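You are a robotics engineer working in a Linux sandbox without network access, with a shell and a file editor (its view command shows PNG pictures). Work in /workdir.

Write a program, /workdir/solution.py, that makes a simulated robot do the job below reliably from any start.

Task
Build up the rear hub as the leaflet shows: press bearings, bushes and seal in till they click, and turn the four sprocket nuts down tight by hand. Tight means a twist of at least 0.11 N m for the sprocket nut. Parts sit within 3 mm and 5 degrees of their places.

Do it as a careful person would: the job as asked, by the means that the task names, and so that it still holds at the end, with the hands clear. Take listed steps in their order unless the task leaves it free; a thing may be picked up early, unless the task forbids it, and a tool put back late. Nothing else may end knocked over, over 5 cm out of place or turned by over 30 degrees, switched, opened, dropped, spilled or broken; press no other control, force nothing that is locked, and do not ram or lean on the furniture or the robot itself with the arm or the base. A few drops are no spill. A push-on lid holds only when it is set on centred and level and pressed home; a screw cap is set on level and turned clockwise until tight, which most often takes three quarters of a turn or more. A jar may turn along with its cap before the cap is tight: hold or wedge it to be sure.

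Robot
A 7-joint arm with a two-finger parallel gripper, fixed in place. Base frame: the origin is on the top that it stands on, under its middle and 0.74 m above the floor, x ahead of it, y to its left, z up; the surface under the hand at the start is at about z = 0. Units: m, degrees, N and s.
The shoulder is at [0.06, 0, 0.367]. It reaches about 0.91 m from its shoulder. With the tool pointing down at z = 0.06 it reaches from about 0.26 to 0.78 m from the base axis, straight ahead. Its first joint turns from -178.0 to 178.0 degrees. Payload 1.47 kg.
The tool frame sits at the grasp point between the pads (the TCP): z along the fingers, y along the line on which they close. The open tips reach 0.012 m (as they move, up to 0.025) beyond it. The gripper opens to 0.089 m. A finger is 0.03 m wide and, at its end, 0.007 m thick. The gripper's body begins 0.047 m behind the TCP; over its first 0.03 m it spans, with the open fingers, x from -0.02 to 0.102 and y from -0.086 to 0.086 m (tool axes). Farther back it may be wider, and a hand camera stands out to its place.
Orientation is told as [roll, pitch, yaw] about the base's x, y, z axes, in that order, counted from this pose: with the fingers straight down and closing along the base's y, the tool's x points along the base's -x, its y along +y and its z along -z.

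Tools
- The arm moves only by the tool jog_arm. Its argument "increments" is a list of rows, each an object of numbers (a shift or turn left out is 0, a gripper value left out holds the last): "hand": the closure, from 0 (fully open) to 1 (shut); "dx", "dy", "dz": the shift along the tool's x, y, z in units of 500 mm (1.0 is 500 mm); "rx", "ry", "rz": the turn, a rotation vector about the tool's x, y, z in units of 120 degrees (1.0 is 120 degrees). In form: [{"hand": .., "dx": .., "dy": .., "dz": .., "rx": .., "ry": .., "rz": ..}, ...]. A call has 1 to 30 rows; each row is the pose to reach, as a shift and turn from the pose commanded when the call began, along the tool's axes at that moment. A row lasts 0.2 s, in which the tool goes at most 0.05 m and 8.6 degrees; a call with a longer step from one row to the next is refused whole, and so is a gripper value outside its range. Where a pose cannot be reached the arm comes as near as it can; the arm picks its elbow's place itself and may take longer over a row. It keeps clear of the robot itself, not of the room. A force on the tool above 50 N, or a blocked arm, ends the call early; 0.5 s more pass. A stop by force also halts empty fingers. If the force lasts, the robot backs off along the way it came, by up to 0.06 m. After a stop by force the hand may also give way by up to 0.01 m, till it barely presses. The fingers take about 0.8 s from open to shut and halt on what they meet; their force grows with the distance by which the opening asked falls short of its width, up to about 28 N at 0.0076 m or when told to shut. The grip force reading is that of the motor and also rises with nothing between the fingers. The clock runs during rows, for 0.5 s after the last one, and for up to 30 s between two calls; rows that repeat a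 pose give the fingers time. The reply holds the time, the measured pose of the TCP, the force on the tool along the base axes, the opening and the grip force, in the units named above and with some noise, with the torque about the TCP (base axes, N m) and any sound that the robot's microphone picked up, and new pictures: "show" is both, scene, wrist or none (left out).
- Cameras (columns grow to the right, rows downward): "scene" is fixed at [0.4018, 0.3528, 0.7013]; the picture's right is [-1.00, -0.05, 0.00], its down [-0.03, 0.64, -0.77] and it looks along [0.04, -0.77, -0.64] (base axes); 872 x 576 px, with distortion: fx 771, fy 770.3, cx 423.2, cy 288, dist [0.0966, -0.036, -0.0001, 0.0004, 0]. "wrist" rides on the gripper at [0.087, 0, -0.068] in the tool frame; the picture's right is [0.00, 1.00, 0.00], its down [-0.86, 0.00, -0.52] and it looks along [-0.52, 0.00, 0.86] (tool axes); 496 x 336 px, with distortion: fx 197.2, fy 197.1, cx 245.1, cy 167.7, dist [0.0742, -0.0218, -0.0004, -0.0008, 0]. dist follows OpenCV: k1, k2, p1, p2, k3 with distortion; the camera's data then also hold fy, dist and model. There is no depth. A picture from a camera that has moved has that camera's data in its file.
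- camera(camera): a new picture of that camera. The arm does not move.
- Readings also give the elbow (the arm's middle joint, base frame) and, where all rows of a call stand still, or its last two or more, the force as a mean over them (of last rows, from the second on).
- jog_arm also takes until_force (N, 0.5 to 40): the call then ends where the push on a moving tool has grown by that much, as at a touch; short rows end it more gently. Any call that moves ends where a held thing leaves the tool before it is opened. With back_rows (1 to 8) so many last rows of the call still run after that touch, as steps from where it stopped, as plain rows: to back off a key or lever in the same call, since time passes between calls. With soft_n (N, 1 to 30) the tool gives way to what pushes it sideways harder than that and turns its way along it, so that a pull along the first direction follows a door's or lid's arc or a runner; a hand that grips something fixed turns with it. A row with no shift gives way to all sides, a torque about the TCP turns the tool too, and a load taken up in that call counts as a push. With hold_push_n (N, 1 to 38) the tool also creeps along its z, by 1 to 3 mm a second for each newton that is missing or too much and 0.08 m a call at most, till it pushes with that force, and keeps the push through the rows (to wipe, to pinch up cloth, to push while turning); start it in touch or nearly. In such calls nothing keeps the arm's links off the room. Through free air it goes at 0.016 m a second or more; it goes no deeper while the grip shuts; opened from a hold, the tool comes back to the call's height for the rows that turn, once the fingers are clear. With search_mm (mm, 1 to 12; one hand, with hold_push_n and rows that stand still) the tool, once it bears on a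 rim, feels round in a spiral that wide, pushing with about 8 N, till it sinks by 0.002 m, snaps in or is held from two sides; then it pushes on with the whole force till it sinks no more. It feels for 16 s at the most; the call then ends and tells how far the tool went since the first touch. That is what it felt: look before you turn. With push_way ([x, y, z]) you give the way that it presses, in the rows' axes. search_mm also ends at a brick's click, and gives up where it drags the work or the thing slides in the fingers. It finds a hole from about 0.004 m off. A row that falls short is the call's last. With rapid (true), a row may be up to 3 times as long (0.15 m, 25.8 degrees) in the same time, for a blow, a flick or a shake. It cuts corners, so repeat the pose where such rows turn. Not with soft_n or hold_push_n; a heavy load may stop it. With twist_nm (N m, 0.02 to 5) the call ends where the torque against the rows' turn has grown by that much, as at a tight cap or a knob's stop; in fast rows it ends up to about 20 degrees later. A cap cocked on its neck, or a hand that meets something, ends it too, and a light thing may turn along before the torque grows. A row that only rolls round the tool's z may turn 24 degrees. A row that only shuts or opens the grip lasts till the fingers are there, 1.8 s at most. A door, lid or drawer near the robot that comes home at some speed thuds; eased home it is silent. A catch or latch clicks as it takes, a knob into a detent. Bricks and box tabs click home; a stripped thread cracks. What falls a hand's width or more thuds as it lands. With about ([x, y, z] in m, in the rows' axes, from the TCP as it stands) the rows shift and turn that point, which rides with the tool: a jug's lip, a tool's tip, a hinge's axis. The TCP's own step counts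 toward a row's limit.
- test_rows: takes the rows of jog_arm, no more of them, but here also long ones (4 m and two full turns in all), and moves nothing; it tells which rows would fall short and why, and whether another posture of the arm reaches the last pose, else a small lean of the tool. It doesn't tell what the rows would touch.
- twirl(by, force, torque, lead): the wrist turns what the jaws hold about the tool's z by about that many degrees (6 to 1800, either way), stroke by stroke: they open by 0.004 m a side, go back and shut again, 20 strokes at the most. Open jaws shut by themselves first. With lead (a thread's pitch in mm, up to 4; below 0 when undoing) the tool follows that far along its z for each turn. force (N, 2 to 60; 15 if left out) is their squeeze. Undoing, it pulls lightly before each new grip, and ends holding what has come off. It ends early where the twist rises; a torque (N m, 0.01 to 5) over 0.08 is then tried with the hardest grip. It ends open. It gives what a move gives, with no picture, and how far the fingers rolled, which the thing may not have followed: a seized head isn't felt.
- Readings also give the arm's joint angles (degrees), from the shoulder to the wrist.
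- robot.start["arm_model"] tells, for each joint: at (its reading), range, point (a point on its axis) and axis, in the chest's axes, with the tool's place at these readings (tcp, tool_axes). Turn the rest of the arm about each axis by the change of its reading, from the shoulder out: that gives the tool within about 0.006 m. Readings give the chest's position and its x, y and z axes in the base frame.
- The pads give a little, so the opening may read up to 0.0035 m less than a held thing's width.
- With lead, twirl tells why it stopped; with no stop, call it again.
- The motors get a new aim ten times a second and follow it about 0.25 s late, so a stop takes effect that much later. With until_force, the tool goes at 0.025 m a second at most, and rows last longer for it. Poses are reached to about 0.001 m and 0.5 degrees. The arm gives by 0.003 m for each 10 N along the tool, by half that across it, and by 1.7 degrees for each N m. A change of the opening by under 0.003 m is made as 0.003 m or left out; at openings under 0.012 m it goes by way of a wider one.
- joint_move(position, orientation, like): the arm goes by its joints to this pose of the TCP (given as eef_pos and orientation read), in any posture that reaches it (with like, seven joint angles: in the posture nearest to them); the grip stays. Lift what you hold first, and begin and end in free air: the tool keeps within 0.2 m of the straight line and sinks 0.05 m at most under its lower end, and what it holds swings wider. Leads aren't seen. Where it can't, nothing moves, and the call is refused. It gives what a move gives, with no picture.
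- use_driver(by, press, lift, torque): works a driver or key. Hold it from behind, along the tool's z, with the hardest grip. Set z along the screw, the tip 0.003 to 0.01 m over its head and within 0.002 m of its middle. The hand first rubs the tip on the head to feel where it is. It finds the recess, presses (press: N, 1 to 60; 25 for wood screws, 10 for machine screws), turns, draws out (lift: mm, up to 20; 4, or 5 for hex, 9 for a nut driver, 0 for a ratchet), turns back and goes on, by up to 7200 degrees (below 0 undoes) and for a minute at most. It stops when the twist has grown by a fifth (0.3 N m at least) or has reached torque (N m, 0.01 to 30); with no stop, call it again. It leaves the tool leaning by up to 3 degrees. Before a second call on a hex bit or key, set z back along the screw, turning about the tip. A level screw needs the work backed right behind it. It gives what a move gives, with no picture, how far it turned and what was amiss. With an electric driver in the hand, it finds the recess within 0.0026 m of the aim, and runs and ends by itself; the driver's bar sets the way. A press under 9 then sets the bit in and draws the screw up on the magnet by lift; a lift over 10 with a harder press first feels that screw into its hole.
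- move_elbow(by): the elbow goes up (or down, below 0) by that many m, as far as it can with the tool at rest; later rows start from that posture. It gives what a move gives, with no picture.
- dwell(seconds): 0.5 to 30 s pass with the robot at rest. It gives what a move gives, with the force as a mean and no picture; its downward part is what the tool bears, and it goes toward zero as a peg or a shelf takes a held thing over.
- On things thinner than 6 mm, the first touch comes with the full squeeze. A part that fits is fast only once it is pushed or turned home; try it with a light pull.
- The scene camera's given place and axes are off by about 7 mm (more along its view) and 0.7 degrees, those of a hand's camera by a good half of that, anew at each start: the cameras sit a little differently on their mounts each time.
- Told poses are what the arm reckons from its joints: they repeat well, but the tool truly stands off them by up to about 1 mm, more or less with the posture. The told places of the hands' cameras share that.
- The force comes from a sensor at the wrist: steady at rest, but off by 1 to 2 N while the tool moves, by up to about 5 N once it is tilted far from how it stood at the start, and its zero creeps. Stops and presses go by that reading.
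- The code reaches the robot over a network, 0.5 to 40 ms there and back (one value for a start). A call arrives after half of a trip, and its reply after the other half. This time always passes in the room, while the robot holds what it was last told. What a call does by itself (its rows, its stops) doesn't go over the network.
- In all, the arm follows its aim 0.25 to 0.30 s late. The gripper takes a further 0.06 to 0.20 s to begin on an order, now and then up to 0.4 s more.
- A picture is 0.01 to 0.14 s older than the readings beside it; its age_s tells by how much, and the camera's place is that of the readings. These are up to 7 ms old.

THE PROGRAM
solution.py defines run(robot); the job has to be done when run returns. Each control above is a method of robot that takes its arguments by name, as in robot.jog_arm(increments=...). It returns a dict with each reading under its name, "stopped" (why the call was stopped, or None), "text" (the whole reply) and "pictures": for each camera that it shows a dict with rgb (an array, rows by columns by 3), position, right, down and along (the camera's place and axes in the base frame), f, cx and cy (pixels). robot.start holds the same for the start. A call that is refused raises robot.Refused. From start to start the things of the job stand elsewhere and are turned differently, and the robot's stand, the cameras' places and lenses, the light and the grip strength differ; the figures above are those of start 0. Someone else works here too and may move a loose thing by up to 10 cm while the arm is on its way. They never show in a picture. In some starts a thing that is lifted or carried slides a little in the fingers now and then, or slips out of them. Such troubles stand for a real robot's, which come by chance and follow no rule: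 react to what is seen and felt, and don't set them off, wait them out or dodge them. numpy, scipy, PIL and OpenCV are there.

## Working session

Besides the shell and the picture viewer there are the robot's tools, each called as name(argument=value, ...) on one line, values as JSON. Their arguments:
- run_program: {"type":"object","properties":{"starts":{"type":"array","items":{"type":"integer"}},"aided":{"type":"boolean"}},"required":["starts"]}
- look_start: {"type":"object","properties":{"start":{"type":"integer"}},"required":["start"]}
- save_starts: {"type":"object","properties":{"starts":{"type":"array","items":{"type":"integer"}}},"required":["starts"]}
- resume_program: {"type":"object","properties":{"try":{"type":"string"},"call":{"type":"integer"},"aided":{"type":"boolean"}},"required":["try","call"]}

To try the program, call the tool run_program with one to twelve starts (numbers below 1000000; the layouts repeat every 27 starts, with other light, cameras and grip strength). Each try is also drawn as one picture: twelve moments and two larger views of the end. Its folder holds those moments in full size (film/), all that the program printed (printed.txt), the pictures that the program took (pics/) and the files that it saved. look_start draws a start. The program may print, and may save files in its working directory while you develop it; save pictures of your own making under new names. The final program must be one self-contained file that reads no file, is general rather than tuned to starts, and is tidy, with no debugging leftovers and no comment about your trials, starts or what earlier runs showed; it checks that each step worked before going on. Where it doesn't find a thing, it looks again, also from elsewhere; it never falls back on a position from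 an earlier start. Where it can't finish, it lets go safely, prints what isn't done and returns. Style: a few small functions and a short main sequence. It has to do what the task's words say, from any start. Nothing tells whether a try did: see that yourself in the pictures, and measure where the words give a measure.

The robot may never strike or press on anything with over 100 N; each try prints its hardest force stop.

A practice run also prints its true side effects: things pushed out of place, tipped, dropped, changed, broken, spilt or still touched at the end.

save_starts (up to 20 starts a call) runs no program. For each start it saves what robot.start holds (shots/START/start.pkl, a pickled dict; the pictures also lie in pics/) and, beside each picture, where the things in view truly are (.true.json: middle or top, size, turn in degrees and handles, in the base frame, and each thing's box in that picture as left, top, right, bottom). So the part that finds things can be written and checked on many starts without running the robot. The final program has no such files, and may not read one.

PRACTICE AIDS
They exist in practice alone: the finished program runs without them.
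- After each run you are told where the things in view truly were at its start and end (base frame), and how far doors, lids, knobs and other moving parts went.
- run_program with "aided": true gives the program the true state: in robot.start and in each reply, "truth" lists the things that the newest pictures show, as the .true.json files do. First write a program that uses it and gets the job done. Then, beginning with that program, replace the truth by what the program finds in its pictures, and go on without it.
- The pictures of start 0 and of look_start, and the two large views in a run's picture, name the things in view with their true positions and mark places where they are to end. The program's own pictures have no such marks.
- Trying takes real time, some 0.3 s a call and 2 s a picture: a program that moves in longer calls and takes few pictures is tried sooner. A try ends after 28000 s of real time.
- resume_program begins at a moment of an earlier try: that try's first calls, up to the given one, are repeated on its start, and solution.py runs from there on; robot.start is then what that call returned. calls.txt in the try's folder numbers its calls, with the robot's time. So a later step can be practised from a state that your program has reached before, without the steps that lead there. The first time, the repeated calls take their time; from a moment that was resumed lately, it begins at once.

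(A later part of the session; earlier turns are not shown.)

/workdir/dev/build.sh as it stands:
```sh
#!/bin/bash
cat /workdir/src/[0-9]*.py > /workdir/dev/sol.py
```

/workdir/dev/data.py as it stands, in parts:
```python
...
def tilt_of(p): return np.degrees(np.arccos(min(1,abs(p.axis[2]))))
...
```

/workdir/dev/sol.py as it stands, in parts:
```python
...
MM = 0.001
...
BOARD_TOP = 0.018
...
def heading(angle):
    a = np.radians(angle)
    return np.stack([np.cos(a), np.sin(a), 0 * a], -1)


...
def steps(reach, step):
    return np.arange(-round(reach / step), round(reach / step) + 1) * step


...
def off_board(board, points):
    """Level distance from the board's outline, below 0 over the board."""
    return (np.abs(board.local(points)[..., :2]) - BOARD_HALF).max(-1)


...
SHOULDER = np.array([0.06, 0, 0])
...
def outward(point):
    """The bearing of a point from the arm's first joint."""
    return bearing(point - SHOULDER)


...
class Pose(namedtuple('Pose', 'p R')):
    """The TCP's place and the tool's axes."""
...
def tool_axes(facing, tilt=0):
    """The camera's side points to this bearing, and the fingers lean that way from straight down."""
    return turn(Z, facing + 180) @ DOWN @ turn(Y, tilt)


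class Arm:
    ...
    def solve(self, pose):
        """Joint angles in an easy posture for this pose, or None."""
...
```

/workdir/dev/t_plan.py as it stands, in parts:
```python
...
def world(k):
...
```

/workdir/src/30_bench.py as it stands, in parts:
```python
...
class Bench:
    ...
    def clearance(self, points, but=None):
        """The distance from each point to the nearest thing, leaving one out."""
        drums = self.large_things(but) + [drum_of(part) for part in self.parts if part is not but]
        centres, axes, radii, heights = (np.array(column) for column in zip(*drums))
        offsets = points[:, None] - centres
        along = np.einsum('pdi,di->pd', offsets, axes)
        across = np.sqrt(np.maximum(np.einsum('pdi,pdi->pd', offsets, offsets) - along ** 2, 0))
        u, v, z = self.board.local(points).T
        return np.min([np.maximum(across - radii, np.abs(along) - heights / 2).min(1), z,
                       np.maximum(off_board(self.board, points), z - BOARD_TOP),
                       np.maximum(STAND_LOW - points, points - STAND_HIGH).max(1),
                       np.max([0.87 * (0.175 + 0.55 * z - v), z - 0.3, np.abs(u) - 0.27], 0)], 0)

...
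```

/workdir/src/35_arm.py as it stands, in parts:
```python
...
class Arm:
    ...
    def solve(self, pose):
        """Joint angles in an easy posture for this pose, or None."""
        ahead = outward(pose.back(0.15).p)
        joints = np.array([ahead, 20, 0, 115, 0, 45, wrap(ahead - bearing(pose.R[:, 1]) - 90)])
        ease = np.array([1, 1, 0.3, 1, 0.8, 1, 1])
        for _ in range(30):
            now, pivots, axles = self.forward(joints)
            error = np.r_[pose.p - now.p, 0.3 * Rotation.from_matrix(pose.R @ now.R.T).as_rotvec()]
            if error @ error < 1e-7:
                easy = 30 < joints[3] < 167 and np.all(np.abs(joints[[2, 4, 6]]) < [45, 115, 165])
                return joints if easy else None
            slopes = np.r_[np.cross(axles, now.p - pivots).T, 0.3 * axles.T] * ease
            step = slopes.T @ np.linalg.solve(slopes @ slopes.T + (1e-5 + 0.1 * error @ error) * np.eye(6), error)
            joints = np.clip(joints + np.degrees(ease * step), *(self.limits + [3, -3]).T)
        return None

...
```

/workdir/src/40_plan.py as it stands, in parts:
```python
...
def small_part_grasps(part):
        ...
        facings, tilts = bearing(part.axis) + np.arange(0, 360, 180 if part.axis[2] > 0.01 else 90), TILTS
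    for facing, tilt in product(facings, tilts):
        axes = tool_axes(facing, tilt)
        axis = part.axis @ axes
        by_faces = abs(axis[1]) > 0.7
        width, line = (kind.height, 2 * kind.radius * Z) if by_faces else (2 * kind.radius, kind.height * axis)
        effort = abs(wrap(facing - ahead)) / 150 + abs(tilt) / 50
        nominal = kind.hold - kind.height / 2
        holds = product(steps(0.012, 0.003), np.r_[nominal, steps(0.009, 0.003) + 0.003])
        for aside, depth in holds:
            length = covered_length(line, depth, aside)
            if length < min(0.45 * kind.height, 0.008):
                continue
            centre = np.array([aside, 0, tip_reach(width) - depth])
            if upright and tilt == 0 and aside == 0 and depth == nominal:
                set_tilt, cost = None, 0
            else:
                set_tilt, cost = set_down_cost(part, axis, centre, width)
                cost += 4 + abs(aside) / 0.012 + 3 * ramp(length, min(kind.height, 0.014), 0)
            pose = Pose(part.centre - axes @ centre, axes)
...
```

```bash
cd /workdir/dev; cat > t_why.py <<'E'
from t_plan import *
from collections import Counter
for k in range(27):
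    B,A=world(k)
    print(k,' '.join('%s%d:%.2f@%d%s'%(p.kind.name.split()[-1],tilt_of(p),gap(p.centre,SHOULDER),outward(p.centre),'' if p.centre[2]-p.kind.height/2>.015 else 'T') for p in B.parts if not .27<gap(p.centre,SHOULDER)<.7), '| spr %.2f@%d'%(gap(B.sprocket.origin,SHOULDER),outward(B.sprocket.origin)), B.sprocket.origin[:2])
print(A.limits)
for rho in (.16,.18,.2,.22,.24,.26,.28):
    print(rho,[(z,None if (q:=A.solve(Pose(SHOULDER+rho*heading(-60)+z*Z,tool_axes(-60)))) is None else q.round().tolist()) for z in (.04,.1,.16)])
E
python3 t_why.py
```

```text
0 bush0:0.23@-34 seal32:0.19@-64T nut0:0.78@-43 nut0:0.71@-41 | spr 0.74@-56 [ 0.468 -0.618]
1 bush0:0.83@-57T seal44:0.78@-46T nut0:0.23@-72 | spr 0.24@-41 [ 0.237 -0.156]
2 collar0:0.72@-40 bush90:0.15@-40T seal0:0.21@-61 nut0:0.78@-44 nut0:0.73@-44 | spr 0.74@-57 [ 0.463 -0.622]
3 bush0:0.20@21 seal0:0.23@1 nut0:0.76@7 nut90:0.71@9T | spr 0.73@-8 [ 0.78  -0.102]
4 bush0:0.77@-59T seal0:0.72@-51 nut0:0.20@-93 nut0:0.27@-90 | spr 0.19@-41 [ 0.206 -0.127]
5 bush90:0.83@-7T seal39:0.81@2T nut0:0.25@-21 | spr 0.29@21 [0.331 0.108]
6 bush25:0.80@-51T seal30:0.79@-41T nut0:0.19@-59 | spr 0.27@-19 [ 0.312 -0.091]
7 bush0:0.70@-61 bush0:0.78@-63 seal0:0.75@-55 nut0:0.27@-92 | spr 0.25@-53 [ 0.206 -0.197]
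8 bush0:0.81@-49T seal0:0.73@-41 nut0:0.21@-61 nut0:0.23@-49 | spr 0.28@-14 [ 0.329 -0.068]
9 bush0:0.71@-60 bush0:0.74@-59 seal0:0.74@-51 nut0:0.24@-84 | spr 0.24@-41 [ 0.241 -0.162]
10 bush0:0.76@-51T nut0:0.21@-85 nut0:0.22@-68 | spr 0.20@-27 [ 0.238 -0.094]
11 bush0:0.82@39T seal39:0.78@47T nut90:0.26@14T | spr 0.25@65 [0.162 0.223]
12 bush0:0.82@-16T seal0:0.81@-5 nut0:0.27@-37 | spr 0.27@0 [ 0.33  -0.001]
13 bush0:0.76@-62 seal32:0.74@-52T nut0:0.27@-91 | spr 0.19@-54 [ 0.17  -0.157]
14 bush0:0.72@-12 bush0:0.81@-11 seal0:0.77@-6 nut0:0.27@-35 | spr 0.28@1 [0.335 0.006]
15 bush0:0.81@-56T seal0:0.80@-48T nut0:0.22@-81 nut0:0.27@-74 | spr 0.24@-37 [ 0.251 -0.148]
16 bush90:0.79@-52T seal0:0.74@-42 nut0:0.20@-50 | spr 0.26@-21 [ 0.299 -0.095]
17 bush0:0.81@-55T seal0:0.77@-50 | spr 0.24@-41 [ 0.241 -0.162]
18 bush0:0.72@-54 bush0:0.83@-54 bearing0:0.71@-50 seal46:0.83@-49T | spr 0.29@-41 [ 0.275 -0.189]
19 bush0:0.80@-47T seal0:0.74@-43 nut0:0.22@-46 nut0:0.24@-56 | spr 0.27@-19 [ 0.312 -0.091]
20 bush0:0.73@-15T seal0:0.74@-1 nut0:0.20@-32 | spr 0.23@13 [0.285 0.056]
21 bush0:0.21@21 seal0:0.18@-3 nut0:0.77@3 nut0:0.72@5 | spr 0.72@-9 [ 0.768 -0.113]
22 bush0:0.72@-51 seal0:0.79@-44T nut0:0.19@-69 nut0:0.26@-64 | spr 0.25@-25 [ 0.283 -0.107]
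23 bush0:0.79@-6T seal0:0.80@-2T nut0:0.18@-34 | spr 0.22@16 [0.268 0.06 ]
24 bush90:0.72@-63T bush0:0.74@-57 seal0:0.80@-52T nut0:0.23@-87 | spr 0.23@-43 [ 0.227 -0.159]
25 bush0:0.81@41T seal0:0.75@48 nut0:0.18@28 nut0:0.27@30 | spr 0.26@71 [0.144 0.244]
26 bush0:0.72@-15 bush0:0.82@-13 seal0:0.79@-6 nut0:0.26@-36 | spr 0.27@2 [0.327 0.011]
[[-175.  175.]
 [-116.  118.]
 [-175.  175.]
 [  -3.  181.]
 [-175.  175.]
 [ -95.  178.]
 [-175.  175.]]
0.16 [(0.04, None), (0.1, None), (0.16, None)]
0.18 [(0.04, None), (0.1, None), (0.16, None)]
0.2 [(0.04, None), (0.1, None), (0.16, None)]
0.22 [(0.04, None), (0.1, None), (0.16, None)]
0.24 [(0.04, None), (0.1, None), (0.16, None)]
0.26 [(0.04, None), (0.1, None), (0.16, None)]
0.28 [(0.04, [-60.0, 17.0, -0.0, 164.0, 0.0, -2.0, 0.0]), (0.1, None), (0.16, [-60.0, -17.0, -0.0, 167.0, 0.0, 31.0, 0.0])]
```

```bash
cd /workdir/dev; sed -i 's/easy = 30 < joints\[3\] < 167/easy = 30 < joints[3] < 177.5/' ../src/35_arm.py; ./build.sh; cat > t_why2.py <<'E'
from t_plan import *
B,A=world(0)
for t in (0,-15,-30):
  for rho in (.16,.18,.2,.22,.24,.26,.28,.7,.72,.74,.76):
    print(t,rho,[(z,None if (q:=A.solve(Pose(SHOULDER+rho*heading(-60)+z*Z,tool_axes(-60,t)))) is None else q.round().astype(int)[[1,3,5]].tolist()) for z in (.03,.06,.1,.16,.22)])
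E
python3 t_why2.py; cat kin.py | head -50; grep -h "allow\|test_rows" ../runs/00[45]*/printed.txt | head -5
```

```text
0 0.16 [(0.03, None), (0.06, None), (0.1, None), (0.16, None), (0.22, None)]
0 0.18 [(0.03, None), (0.06, None), (0.1, None), (0.16, None), (0.22, None)]
0 0.2 [(0.03, [19, 177, -16]), (0.06, None), (0.1, None), (0.16, None), (0.22, [-55, 176, 59])]
0 0.22 [(0.03, [19, 174, -13]), (0.06, [6, 177, -3]), (0.1, None), (0.16, None), (0.22, [-47, 173, 54])]
0 0.24 [(0.03, [19, 171, -9]), (0.06, [8, 173, -1]), (0.1, [-7, 175, 13]), (0.16, [-27, 174, 33]), (0.22, [-40, 170, 51])]
0 0.26 [(0.03, [19, 167, -7]), (0.06, [9, 169, 1]), (0.1, [-4, 171, 13]), (0.16, [-22, 170, 32]), (0.22, [-34, 166, 48])]
0 0.28 [(0.03, [20, 164, -4]), (0.06, [11, 166, 3]), (0.1, [-1, 167, 14]), (0.16, [-17, 167, 31]), (0.22, [-29, 163, 46])]
0 0.7 [(0.03, [73, 50, 56]), (0.06, [69, 53, 58]), (0.1, [65, 55, 61]), (0.16, [59, 54, 67]), (0.22, [57, 49, 74])]
0 0.72 [(0.03, None), (0.06, [80, 32, 68]), (0.1, [74, 36, 69]), (0.16, [70, 35, 75]), (0.22, None)]
0 0.74 [(0.03, None), (0.06, None), (0.1, None), (0.16, None), (0.22, None)]
0 0.76 [(0.03, None), (0.06, None), (0.1, None), (0.16, None), (0.22, None)]
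-15 0.16 [(0.03, [14, 174, 7]), (0.06, [2, 176, 17]), (0.1, None), (0.16, [-35, 176, 53]), (0.22, [-46, 171, 71])]
-15 0.18 [(0.03, [15, 171, 9]), (0.06, [4, 173, 18]), (0.1, [-10, 174, 31]), (0.16, [-29, 172, 51]), (0.22, [-40, 168, 68])]
-15 0.2 [(0.03, [16, 167, 12]), (0.06, [6, 169, 20]), (0.1, [-7, 170, 32]), (0.16, [-23, 169, 49]), (0.22, [-34, 164, 65])]
-15 0.22 [(0.03, [17, 163, 14]), (0.06, [8, 165, 22]), (0.1, [-3, 166, 32]), (0.16, [-18, 165, 48]), (0.22, [-29, 161, 63])]
-15 0.24 [(0.03, [19, 160, 17]), (0.06, [10, 161, 23]), (0.1, [0, 162, 33]), (0.16, [-14, 161, 48]), (0.22, [-24, 157, 62])]
-15 0.26 [(0.03, [20, 156, 19]), (0.06, [12, 157, 25]), (0.1, [3, 158, 34]), (0.16, [-10, 157, 48]), (0.22, [-20, 154, 61])]
-15 0.28 [(0.03, [22, 152, 21]), (0.06, [15, 154, 27]), (0.1, [6, 154, 35]), (0.16, [-6, 154, 48]), (0.22, [-16, 150, 60])]
-15 0.7 [(0.03, None), (0.06, None), (0.1, None), (0.16, None), (0.22, None)]
-15 0.72 [(0.03, None), (0.06, None), (0.1, None), (0.16, None), (0.22, None)]
-15 0.74 [(0.03, None), (0.06, None), (0.1, None), (0.16, None), (0.22, None)]
-15 0.76 [(0.03, None), (0.06, None), (0.1, None), (0.16, None), (0.22, None)]
-30 0.16 [(0.03, [19, 162, 29]), (0.06, [11, 164, 36]), (0.1, [0, 165, 46]), (0.16, [-15, 164, 61]), (0.22, [-26, 160, 76])]
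-30 0.18 [(0.03, [21, 158, 31]), (0.06, [13, 160, 38]), (0.1, [2, 161, 47]), (0.16, [-11, 160, 61]), (0.22, [-22, 157, 75])]
-30 0.2 [(0.03, [22, 154, 34]), (0.06, [15, 156, 39]), (0.1, [5, 157, 48]), (0.16, [-8, 156, 61]), (0.22, [-17, 153, 74])]
-30 0.22 [(0.03, [24, 151, 36]), (0.06, [17, 152, 41]), (0.1, [8, 153, 49]), (0.16, [-4, 152, 62]), (0.22, [-13, 149, 74])]
-30 0.24 [(0.03, [25, 147, 38]), (0.06, [19, 148, 43]), (0.1, [11, 149, 50]), (0.16, [-1, 148, 62]), (0.22, [-9, 145, 74])]
-30 0.26 [(0.03, [27, 143, 40]), (0.06, [21, 144, 45]), (0.1, [13, 145, 52]), (0.16, [3, 144, 63]), (0.22, [-6, 142, 74])]
-30 0.28 [(0.03, [29, 139, 43]), (0.06, [23, 140, 47]), (0.1, [16, 141, 54]), (0.16, [6, 140, 64]), (0.22, [-2, 137, 75])]
-30 0.7 [(0.03, None), (0.06, None), (0.1, None), (0.16, None), (0.22, None)]
-30 0.72 [(0.03, None), (0.06, None), (0.1, None), (0.16, None), (0.22, None)]
-30 0.74 [(0.03, None), (0.06, None), (0.1, None), (0.16, None), (0.22, None)]
-30 0.76 [(0.03, None), (0.06, None), (0.1, None), (0.16, None), (0.22, None)]
class Kin:
    def __init__(s,start):
        m=start['arm_model']; o=np.array(start['chest position'])
        s.at=np.array(m['at']); s.P=np.array(m['point'])+o; s.A=np.array(m['axis']); s.A/=np.linalg.norm(s.A,axis=1)[:,None]
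        s.tcp=np.array(m['tcp'])+o; s.R=np.array(m['tool_axes']).T; s.rng=np.array(m['range'])
    def fk(s,q):
        Rs=Rot.from_rotvec(s.A*np.radians(q-s.at)[:,None]).as_matrix()
        R=np.eye(3); t=np.zeros(3); P=[];A=[]
        for i in range(7):
            P.append(R@s.P[i]+t); A.append(R@s.A[i])
            t=t+R@(s.P[i]-Rs[i]@s.P[i]); R=R@Rs[i]
        return R@s.tcp+t,R@s.R,np.array(P),np.array(A)
    def ik(s,p,R,q=None):
        az=azim(p)
        if q is None:
            q=np.array([az,20,0,115,0,45,0.]); q[6]=(az-np.degrees(np.arctan2(R[1,1],R[0,1]))-90+180)%360-180
        q=np.array(q,float); W=np.array([1,1,.4,1,.6,1,1])
        for i in range(60):
            c,C,P,A=s.fk(q); e=np.r_[p-c,0.3*Rot.from_matrix(R@C.T).as_rotvec()]
            if np.linalg.norm(e)<2e-4: return q
            J=np.r_[np.cross(A,c-P).T,0.3*A.T]*W
            d=W*(J.T@np.linalg.solve(J@J.T+(1e-5+0.1*e@e)*np.eye(6),e))
            q=np.clip(q+np.degrees(d),s.rng[:,0]+3,s.rng[:,1]-3)
        return None
def tip(w): return -0.030+np.sqrt(0.055**2-(w/2-0.0089)**2)
def H(w): return float(np.clip(1-w/0.0888,0,1))
def extra(o): return ' | '.join(l[:110] for l in o['text'].split('\n') if not l.startswith(('joints allow','stops so far','stopped in row','mean force')) and l.split(':')[0] not in ('time','eef_pos','orientation','force','moment','width','finger_force','joint angles','elbow','chest position','chest axes'))
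def say(a,t):
    o=a.o; print(t,o['eef_pos'],'F',o['force'],'M',o['moment'],'w',o['width'],o['finger_force'],'t',o['time'],(o['stopped'] or '')[11:45],extra(o))
def go(a,p,R,zs=0.17):
    if a.p[2]<zs-0.01: a.move(np.r_[a.p[:2],zs])
    q=a.k.ik(np.r_[p[:2],zs],R)
    a.jmove(np.r_[p[:2],zs],R,q)
    if q is None or abs(a.q-q).max()>10: print('posture',q,a.q)
    a.move(p,R); a.move(p,R)
def tr(a,name,near=None):
    T=things({'truth':a.shot('scene')['truth']},name)
    if near is not None: T=[min(T,key=lambda t:np.linalg.norm(np.array(t['centre'][:2])-near[:2]))]
    print('   truth',[(t['centre'],t['yaw'],t['tilt']) for t in T]); return T
board w=0.000 tip 0.0832 [0.3215, -0.3483, 0.1075] F [-1.1, 0.4, 1.9] M [0.02, 0.06, 0.0] w 0.0 22.4 t 8.8 stopped in row 2: the force on the tool changed by as much as was asked; the commanded pose now lies on the row's line, as far along as the tool got joints allow a turn about the tool's z of: [220.0, -210.0] | stops so far: 2, the hardest at 50 N | stopped in row 2: the force on the tool changed by as much as was asked; the commanded pose now lies on the row's line, as far along as the tool got
board w=0.030 tip 0.0904 [0.3219, -0.3488, 0.1151] F [0.3, 0.2, 0.4] M [-0.01, 0.03, 0.0] w 0.0299 0.9 t 12.1 stopped in row 3: the force on the tool changed by as much as was asked; the commanded pose now lies on the row's line, as far along as the tool got joints allow a turn about the tool's z of: [220.0, -210.0] | stops so far: 2, the hardest at 50 N | stopped in row 3: the force on the tool changed by as much as was asked; the commanded pose now lies on the row's line, as far along as the tool got
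board w=0.060 tip 0.0929 [0.3218, -0.349, 0.1137] F [-0.2, -0.2, 0.9] M [0.03, 0.0, 0.0] w 0.06 0.1 t 16.0 stopped in row 7: the force on the tool changed by as much as was asked; the commanded pose now lies on the row's line, as far along as the tool got joints allow a turn about the tool's z of: [220.0, -210.0] | stops so far: 2, the hardest at 50 N | stopped in row 7: the force on the tool changed by as much as was asked; the commanded pose now lies on the row's line, as far along as the tool got
grip tube [0.4307, -0.4542, 0.0832] F [0.2, -0.1, 0.2] M [0.04, 0.01, 0.01] w 0.0216 27.6 t 25.1 None mean force: [0.26, -0.06, 0.19] | joints allow a turn about the tool's z of: [210.0, -210.0] | stops so far: 2, the hardest at 50 N
 lifted [0.4309, -0.4546, 0.1336] F [0.4, -0.1, -0.7] M [0.01, 0.06, 0.0] w 0.0216 28.5 t 26.6 None mean force: [0.12, 0.16, -0.37] | joints allow a turn about the tool's z of: [210.0, -210.0] | stops so far: 2, the hardest at 50 N
```

```bash
cd /workdir; python3 - <<'E'
import re
p='src/35_arm.py'; s=open(p).read(); s=s.replace('joints[3] < 177.5','joints[3] < 176'); open(p,'w').write(s)
p='src/30_bench.py'; s=open(p).read()
s=s.replace(""".min(1), z,
                       np.maximum(off_board(self.board, points), z - BOARD_TOP),""",""".min(1), z + MM,
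                       np.maximum(off_board(self.board, points), z + MM - BOARD_TOP),""")
open(p,'w').write(s)
p='src/40_plan.py'; s=open(p).read()
s=s.replace("np.r_[nominal, steps(0.009, 0.003) + 0.003]","[nominal, -0.006, -0.003, 0, 0.0015, 0.003, 0.0045, 0.006, 0.009, 0.012]")
s=s.replace("min(0.45 * kind.height, 0.008)","min(0.3 * kind.height, 0.008)")
open(p,'w').write(s)
E
dev/build.sh; cd dev; (timeout 500 python3 t_plan.py 0 1 2 3 4 5 6 7 8 9 10 11 12 13 > /tmp/a.txt 2>&1 &  timeout 500 python3 t_plan.py 14 15 16 17 18 19 20 21 22 23 24 25 26 > /tmp/b.txt 2>&1; wait); cat /tmp/a.txt /tmp/b.txt | sed 's/ o13//g; s/ lean0//g'
```

```text
0 bush90 f72 t-34 x0 d3>40 lean14 (1s); bush0 f-14 t0 x-3 d5>0 (1s); c f35 t0; seal32 f22 t-14 x9 d6>-35 lean13 (1s); s f-75 t0; nut0 f0 t19 x-9 d3>15 lean5 (3s); collar0 f89 t0 x-9 d3>0 (2s)
1 bush0 f0 t39 x-6 d4>35 lean4 (5s); c f-3 t0; seal44 f2 t19 x-12 d6>55 lean9 (1s); s f87 t0; nut0 f0 t0 x-3 d5>0 (1s); collar90 f-62 t-29 x-3 d4>55 lean4 (0s)
2 bush32 f75 t-35 x0 d4>0 lean2 (0s); bush90 f-4 t-19 x-6 d5>55 lean14 (0s); c f31 t0; seal0 f0 t-14 x9 d2>-15 (4s); s f-77 t0; nut0 f0 t20 x-9 d3>15 lean4 (3s); nut0 f0 t9 x-3 d3>5 lean4 (2s)
3 bush90 f69 t-35 x0 d3>40 lean14 (1s); bush0 f0 t-14 x0 d5>-15 (2s); c f21 t0; seal0 f0 t0 x-9 d3>0 (1s); s f-82 t0; nut0 f0 t9 x-3 d3>5 lean4 (2s); nut90 f78 t-5 x-12 d3>55 lean29 (2s); collar90 f75 t-29 x-3 d5>55 lean4 (0s)
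4 tube90 f-65 t-35 x0 d2>55 (0s); bush0 f14 t20 x-9 d5>20 (2s); c f-3 t0; s f86 t0; nut0 f0 t-14 x0 d2>-10 lean4 (2s); collar90 f-51 t-29 x-3 d5>55 lean4 (0s)
5 bush90 f5 t34 x-3 d3>5 lean89 (3s); c f-11 t0; seal39 f-4 t30 x-12 d3>55 lean13 (2s); s f69 t0
6 bush25 f6 t25 x-6 d4>45 lean5 (1s); c f-11 t0; seal30 f-3 t25 x-9 d5>45 lean10 (1s); s f68 t0; nut0 f0 t-14 x0 d2>-10 lean4 (2s); nut0 f-73 t0 x-9 d5>0 (2s); nut0 f-73 t0 x-9 d4>0 (1s); collar90 f-78 t50 x0 d3>-35 lean4 (0s)
7 bush0 f0 t19 x0 d4>15 lean5 (2s); c f0 t0; seal0 f0 t10 x0 d0>5 lean4 (2s); s f-82 t0; nut0 f-44 t0 x-9 d4>0 (1s)
8 bush90 f-77 t-34 x0 d3>40 lean14 (1s); bush0 f0 t29 x-6 d5>30 (4s); c f-14 t0; seal0 f0 t10 x0 d1>5 lean4 (2s); s f62 t0; nut0 f0 t-15 x0 d1>-10 lean4 (2s); nut0 f14 t0 x-6 d4>0 (1s)
9 bush0 f0 t10 x0 d5>10 (1s); c f-3 t0; seal0 f0 t10 x0 d1>5 lean4 (2s); s f74 t0; nut0 f0 t0 x0 d4>0 (1s); nut0 f-58 t0 x-9 d4>0 (2s)
10 bush90 f-72 t-19 x-6 d5>55 lean15 (1s); bush0 f0 t19 x0 d5>15 lean5 (1s); c f-7 t0; s f64 t0; nut0 f0 t-14 x0 d2>-10 lean4 (2s); nut0 f0 t-14 x0 d2>-10 lean4 (2s)
11 bush0 f0 t29 x0 d2>30 (5s); c f-8 t0; seal39 f1 t19 x-9 d6>45 lean14 (1s); s f-66 t0; nut90 f-52 t-9 x-12 d3>55 lean25 (1s); collar90 f-62 t-29 x-3 d4>55 lean5 (0s)
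12 bush0 f-74 t0 x-9 d5>0 (2s); bush0 f0 t29 x-6 d5>30 (4s); c f-1 t0; seal0 f0 t29 x-12 d1>30 (8s); s f78 t0; nut0 f-44 t0 x-9 d4>0 (3s); nut90 f118 t55 x-6 d0>-20 lean15 (1s); collar90 f-63 t-35 x0 d3>45 lean10 (0s)
13 bush0 f0 t10 x0 d5>10 (1s); c f0 t0; seal32 f6 t10 x-9 d4>30 lean12 (1s); s f-82 t0; nut90 f-28 t-10 x-12 d3>55 lean24 (1s)
14 bush0 f-74 t0 x-9 d5>0 (2s); bush0 f0 t9 x0 d5>10 (1s); bush0 f0 t29 x-6 d4>30 (4s); c f-2 t0; seal0 f0 t19 x-9 d2>15 lean5 (4s); s f76 t0; collar90 f-66 t-29 x-3 d5>55 lean4 (0s)
15 bush0 f0 t29 x-6 d4>30 (3s); c f-4 t0; seal0 f0 t29 x-12 d2>30 (6s); s f84 t0; nut0 f0 t-14 x0 d2>-10 lean4 (2s); collar0 f-58 t0 x-9 d3>0 (2s)
16 bush90 f8 t49 x-12 d12>-10 lean30 (3s); c f-10 t0; seal0 f0 t10 x0 d1>5 lean4 (2s); s f71 t0; nut0 f0 t-14 x0 d2>-10 lean5 (2s)
17 bush0 f15 t29 x-9 d5>30 (4s); c f-3 t0; seal0 f0 t19 x-9 d2>15 lean5 (4s); s f87 t0; nut90 f-41 t-10 x-12 d3>55 lean24 (1s)
18 bush0 f-59 t0 x-6 d5>0 (1s); bush0 f0 t40 x-6 d4>35 lean4 (6s); c f-2 t0; seal46 f6 t40 x-12 d6>55 lean30 (3s); s f88 t0; collar90 f-53 t-29 x-3 d4>55 lean5 (0s)
19 bush0 f0 t29 x-6 d4>30 (3s); c f-11 t0; seal0 f0 t10 x0 d0>5 lean4 (2s); s f68 t0; nut0 f0 t-14 x0 d2>-10 lean4 (2s); collar90 f-62 t-30 x-3 d4>55 lean4 (0s)
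20 bush0 f0 t10 x0 d4>10 (1s); c f-6 t0; seal0 f0 t9 x0 d1>5 lean5 (2s); s f66 t0; nut0 f0 t-14 x0 d2>-10 lean4 (2s); nut90 f-59 t-10 x-12 d3>55 lean24 (1s); collar90 f-72 t-29 x-3 d5>55 lean4 (0s)
21 bush0 f0 t-15 x0 d4>-15 (2s); c f24 t0; seal0 f0 t-14 x9 d2>-15 (4s); s f-81 t0; nut0 f0 t20 x-9 d3>15 lean4 (3s); nut0 f0 t0 x6 d4>0 (1s); nut90 f77 t-10 x-12 d3>55 lean24 (1s)
22 bush0 f-74 t0 x-6 d5>0 (2s); bush90 f-72 t-19 x-6 d5>55 lean15 (1s); bush0 f0 t10 x0 d4>10 (1s); c f-8 t0; seal0 f0 t29 x-12 d2>30 (6s); s f-28 t0; nut0 f0 t-14 x0 d2>-10 lean4 (2s)
23 bush0 f0 t19 x0 d4>15 lean5 (1s); c f-7 t0; seal0 f0 t29 x-12 d2>30 (8s); s f76 t0; nut0 f0 t-14 x0 d2>-10 lean4 (2s); collar90 f-73 t50 x0 d3>-35 lean4 (0s)
24 bush90 f-72 t45 x-3 d3>-30 lean14 (1s); bush0 f0 t10 x0 d4>10 (1s); c f-2 t0; seal0 f0 t29 x-12 d1>30 (6s); s f88 t0; nut0 f0 t0 x-6 d4>0 (1s)
25 bush0 f-74 t0 x-9 d5>0 (2s); bush0 f0 t29 x-6 d5>30 (3s); c f-10 t0; seal0 f0 t9 x0 d1>5 lean4 (2s); s f-33 t0; nut0 f0 t-14 x0 d2>-10 lean5 (2s); collar0 f-74 t0 x-6 d3>0 (2s)
26 bush0 f0 t10 x0 d4>10 (1s); bush0 f0 t30 x-6 d5>30 (4s); c f-2 t0; seal0 f0 t19 x-9 d1>15 lean5 (4s); s f88 t0; nut0 f-58 t0 x-9 d4>0 (2s); nut0 f-59 t0 x-6 d5>0 (1s)
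```

```bash
cd /workdir; cat runs/010_start9/printed.txt | cut -c1-420 | tail -42; tail -5 runs/010_start9/calls.txt | cut -c1-250; ls runs/010_start9
```

```text
grip blue [0.4643, -0.526, 0.0493] F [0.4, 0.4, 0.3] M [-0.06, 0.06, 0.01] w 0.0465 27.8 t 240.8  
  load [0.5, 0.1, -1.2] [-0.02, 0.07, -0.01] 0.0465
search blue tip 0.1202 [0.403, -0.281, 0.1432] F [0.8, 0.4, -0.1] M [-0.04, 0.11, -0.02] w 0.0465 27.7 t 256.8 row 2: it sank and bears again, or the tool went since the first touch: [-0.001, 0.0001, 0.0003]
 rel [0.403, -0.281, 0.1432] F [0.3, 0.3, -0.3] M [-0.05, 0.04, -0.01] w 0.0547 0.1 t 257.9  
 touch tip 0.1138 [0.404, -0.281, 0.1381] F [-0.2, 0.6, 1.1] M [-0.02, 0.04, 0.0] w 0.0 22.4 t 262.6 row 10: the force on the tool chan 
 press 35 tip 0.1125 [0.4041, -0.2811, 0.1368] F [-0.5, 0.7, 1.4] M [-0.02, 0.04, -0.01] w 0.0 23.3 t 264.5 row 7: the force on the tool chang heard: snap
   truth [([0.404, -0.281, 0.105], -46.0, 0)]
seal tilt grip [0.5198, -0.5827, 0.0469] F [-0.2, 0.6, 2.5] M [-0.02, 0.1, -0.03] w 0.0331 23.5 t 277.6  
   truth [([0.39, -0.501, 0.022], -52.0, 0)]
seal grip 0.046 [0.3901, -0.5015, 0.0445] F [0.3, 0.4, 0.3] M [-0.07, 0.04, 0.0] w 0.0465 0.1 t 291.2  
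seal grip 0.043 [0.3903, -0.5016, 0.0451] F [0.3, 0.4, 0.8] M [-0.06, 0.01, 0.0] w 0.0437 2.6 t 292.4  
seal grip 0.040 [0.3902, -0.5016, 0.0456] F [0.3, 0.4, 1.2] M [-0.04, 0.04, 0.0] w 0.0416 4.5 t 293.5  
seal grip 0.000 [0.3903, -0.5016, 0.0462] F [1.3, -1.1, 2.6] M [-0.05, 0.06, -0.01] w 0.0329 25.9 t 294.6  
search seal tip 0.1198 [0.4036, -0.2816, 0.1428] F [0.7, 0.4, 1.0] M [0.02, 0.03, -0.01] w 0.0465 28.1 t 308.3 row 2: it sank and bears again, or the tool went since the first touch: [-0.0006, -0.0002, 0.0002]
 rel [0.4036, -0.2816, 0.1428] F [0.0, 0.0, 0.1] M [0.0, 0.01, 0.0] w 0.0552 0.1 t 309.5  
 touch tip 0.1221 [0.4039, -0.2819, 0.1471] F [0.4, 0.1, 0.5] M [-0.03, 0.07, -0.01] w 0.0205 0.1 t 313.5 row 7: the force on the tool chang 
 press 35 tip 0.1206 [0.4043, -0.2812, 0.1456] F [-0.8, 1.4, 2.0] M [0.0, 0.0, 0.01] w 0.02 0.0 t 315.5 row 7: the force on the tool chang heard: snap
   truth [([0.404, -0.281, 0.116], -47.0, 0)]
grip sprocket [0.2772, -0.1974, 0.055] F [-1.0, 1.8, 1.6] M [-0.25, -0.01, -0.06] w 0.0499 27.6 t 326.4  
  load [0.1, 0.3, -6.0] [-0.27, -0.2, 0.0] 0.0497
search sprocket tip 0.1201 [0.4355, -0.3208, 0.1427] F [0.3, 0.7, -3.9] M [-0.23, -0.12, -0.01] w 0.0497 27.3 t 338.3 row 2: it sank and bears again, or the tool went since the first touch: [-0.0015, 0.0006, -0.0075]
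 rel [0.4355, -0.3209, 0.1427] F [0.2, 0.2, 0.1] M [-0.04, 0.03, -0.01] w 0.0575 0.1 t 339.6  
   truth [([0.404, -0.281, 0.112], -51.0, 0)]
grip nut [0.1907, -0.3742, 0.048] F [0.6, 0.3, 0.6] M [-0.07, 0.07, -0.01] w 0.0168 27.6 t 348.7  
  load [0.2, 0.1, -0.1] [-0.04, 0.03, -0.01] 0.0168
search nut tip 0.1292 [0.3989, -0.3332, 0.1542] F [0.2, -0.1, 0.9] M [-0.03, 0.09, -0.01] w 0.0168 28.0 t 371.2 row 2: it sank and bears again, or the tool went since the first touch: [-0.0001, 0.0001, -0.0001]
   truth [([0.399, -0.333, 0.13], 39.0, 0)]
twirl tip 0.1259 [0.399, -0.3335, 0.1509] F [0.6, 0.3, 0.2] M [-0.06, 0.09, 0.01] w 0.0265 0.1 t 410.8  fingers rolled: 720.0 | strokes: 5
0, 0.0, 1.0]]
fingers rolled: 720.0
strokes: 5 [  3.9  26.8 -49.5 125.3  32.3  41.6 163.9]
   truth [([0.399, -0.333, 0.127], 39.0, 0)]
twirl tip 0.1216 [0.3986, -0.3332, 0.1466] F [0.7, 0.0, 0.4] M [-0.01, 0.11, 0.0] w 0.0265 0.2 t 458.5  fingers rolled: 720.0 | strokes: 5
0, 0.0, 1.0]]
fingers rolled: 720.0
strokes: 5 [  5.6  28.1 -51.  125.6  35.   41.2 162.5]
   truth [([0.399, -0.333, 0.124], 38.0, 0)]
twirl tip 0.1201 [0.3987, -0.3334, 0.1451] F [0.5, 0.2, 0.4] M [-0.03, 0.09, -0.01] w 0.0265 0.1 t 506.2  fingers rolled: 720.0 | strokes: 5
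0, 0.0, 1.0]]
fingers rolled: 720.0
strokes: 5 [  6.4  28.9 -51.8 125.7  36.3  41.1 162.4]
   truth [([0.399, -0.333, 0.121], 37.0, 0)]
313 410.8 s camera
314 458.5 s twirl
315 458.5 s camera
316 506.2 s twirl
317 506.3 s camera
calls.txt
film
film.png
pics
printed.txt
shots.pkl
solution.py
```

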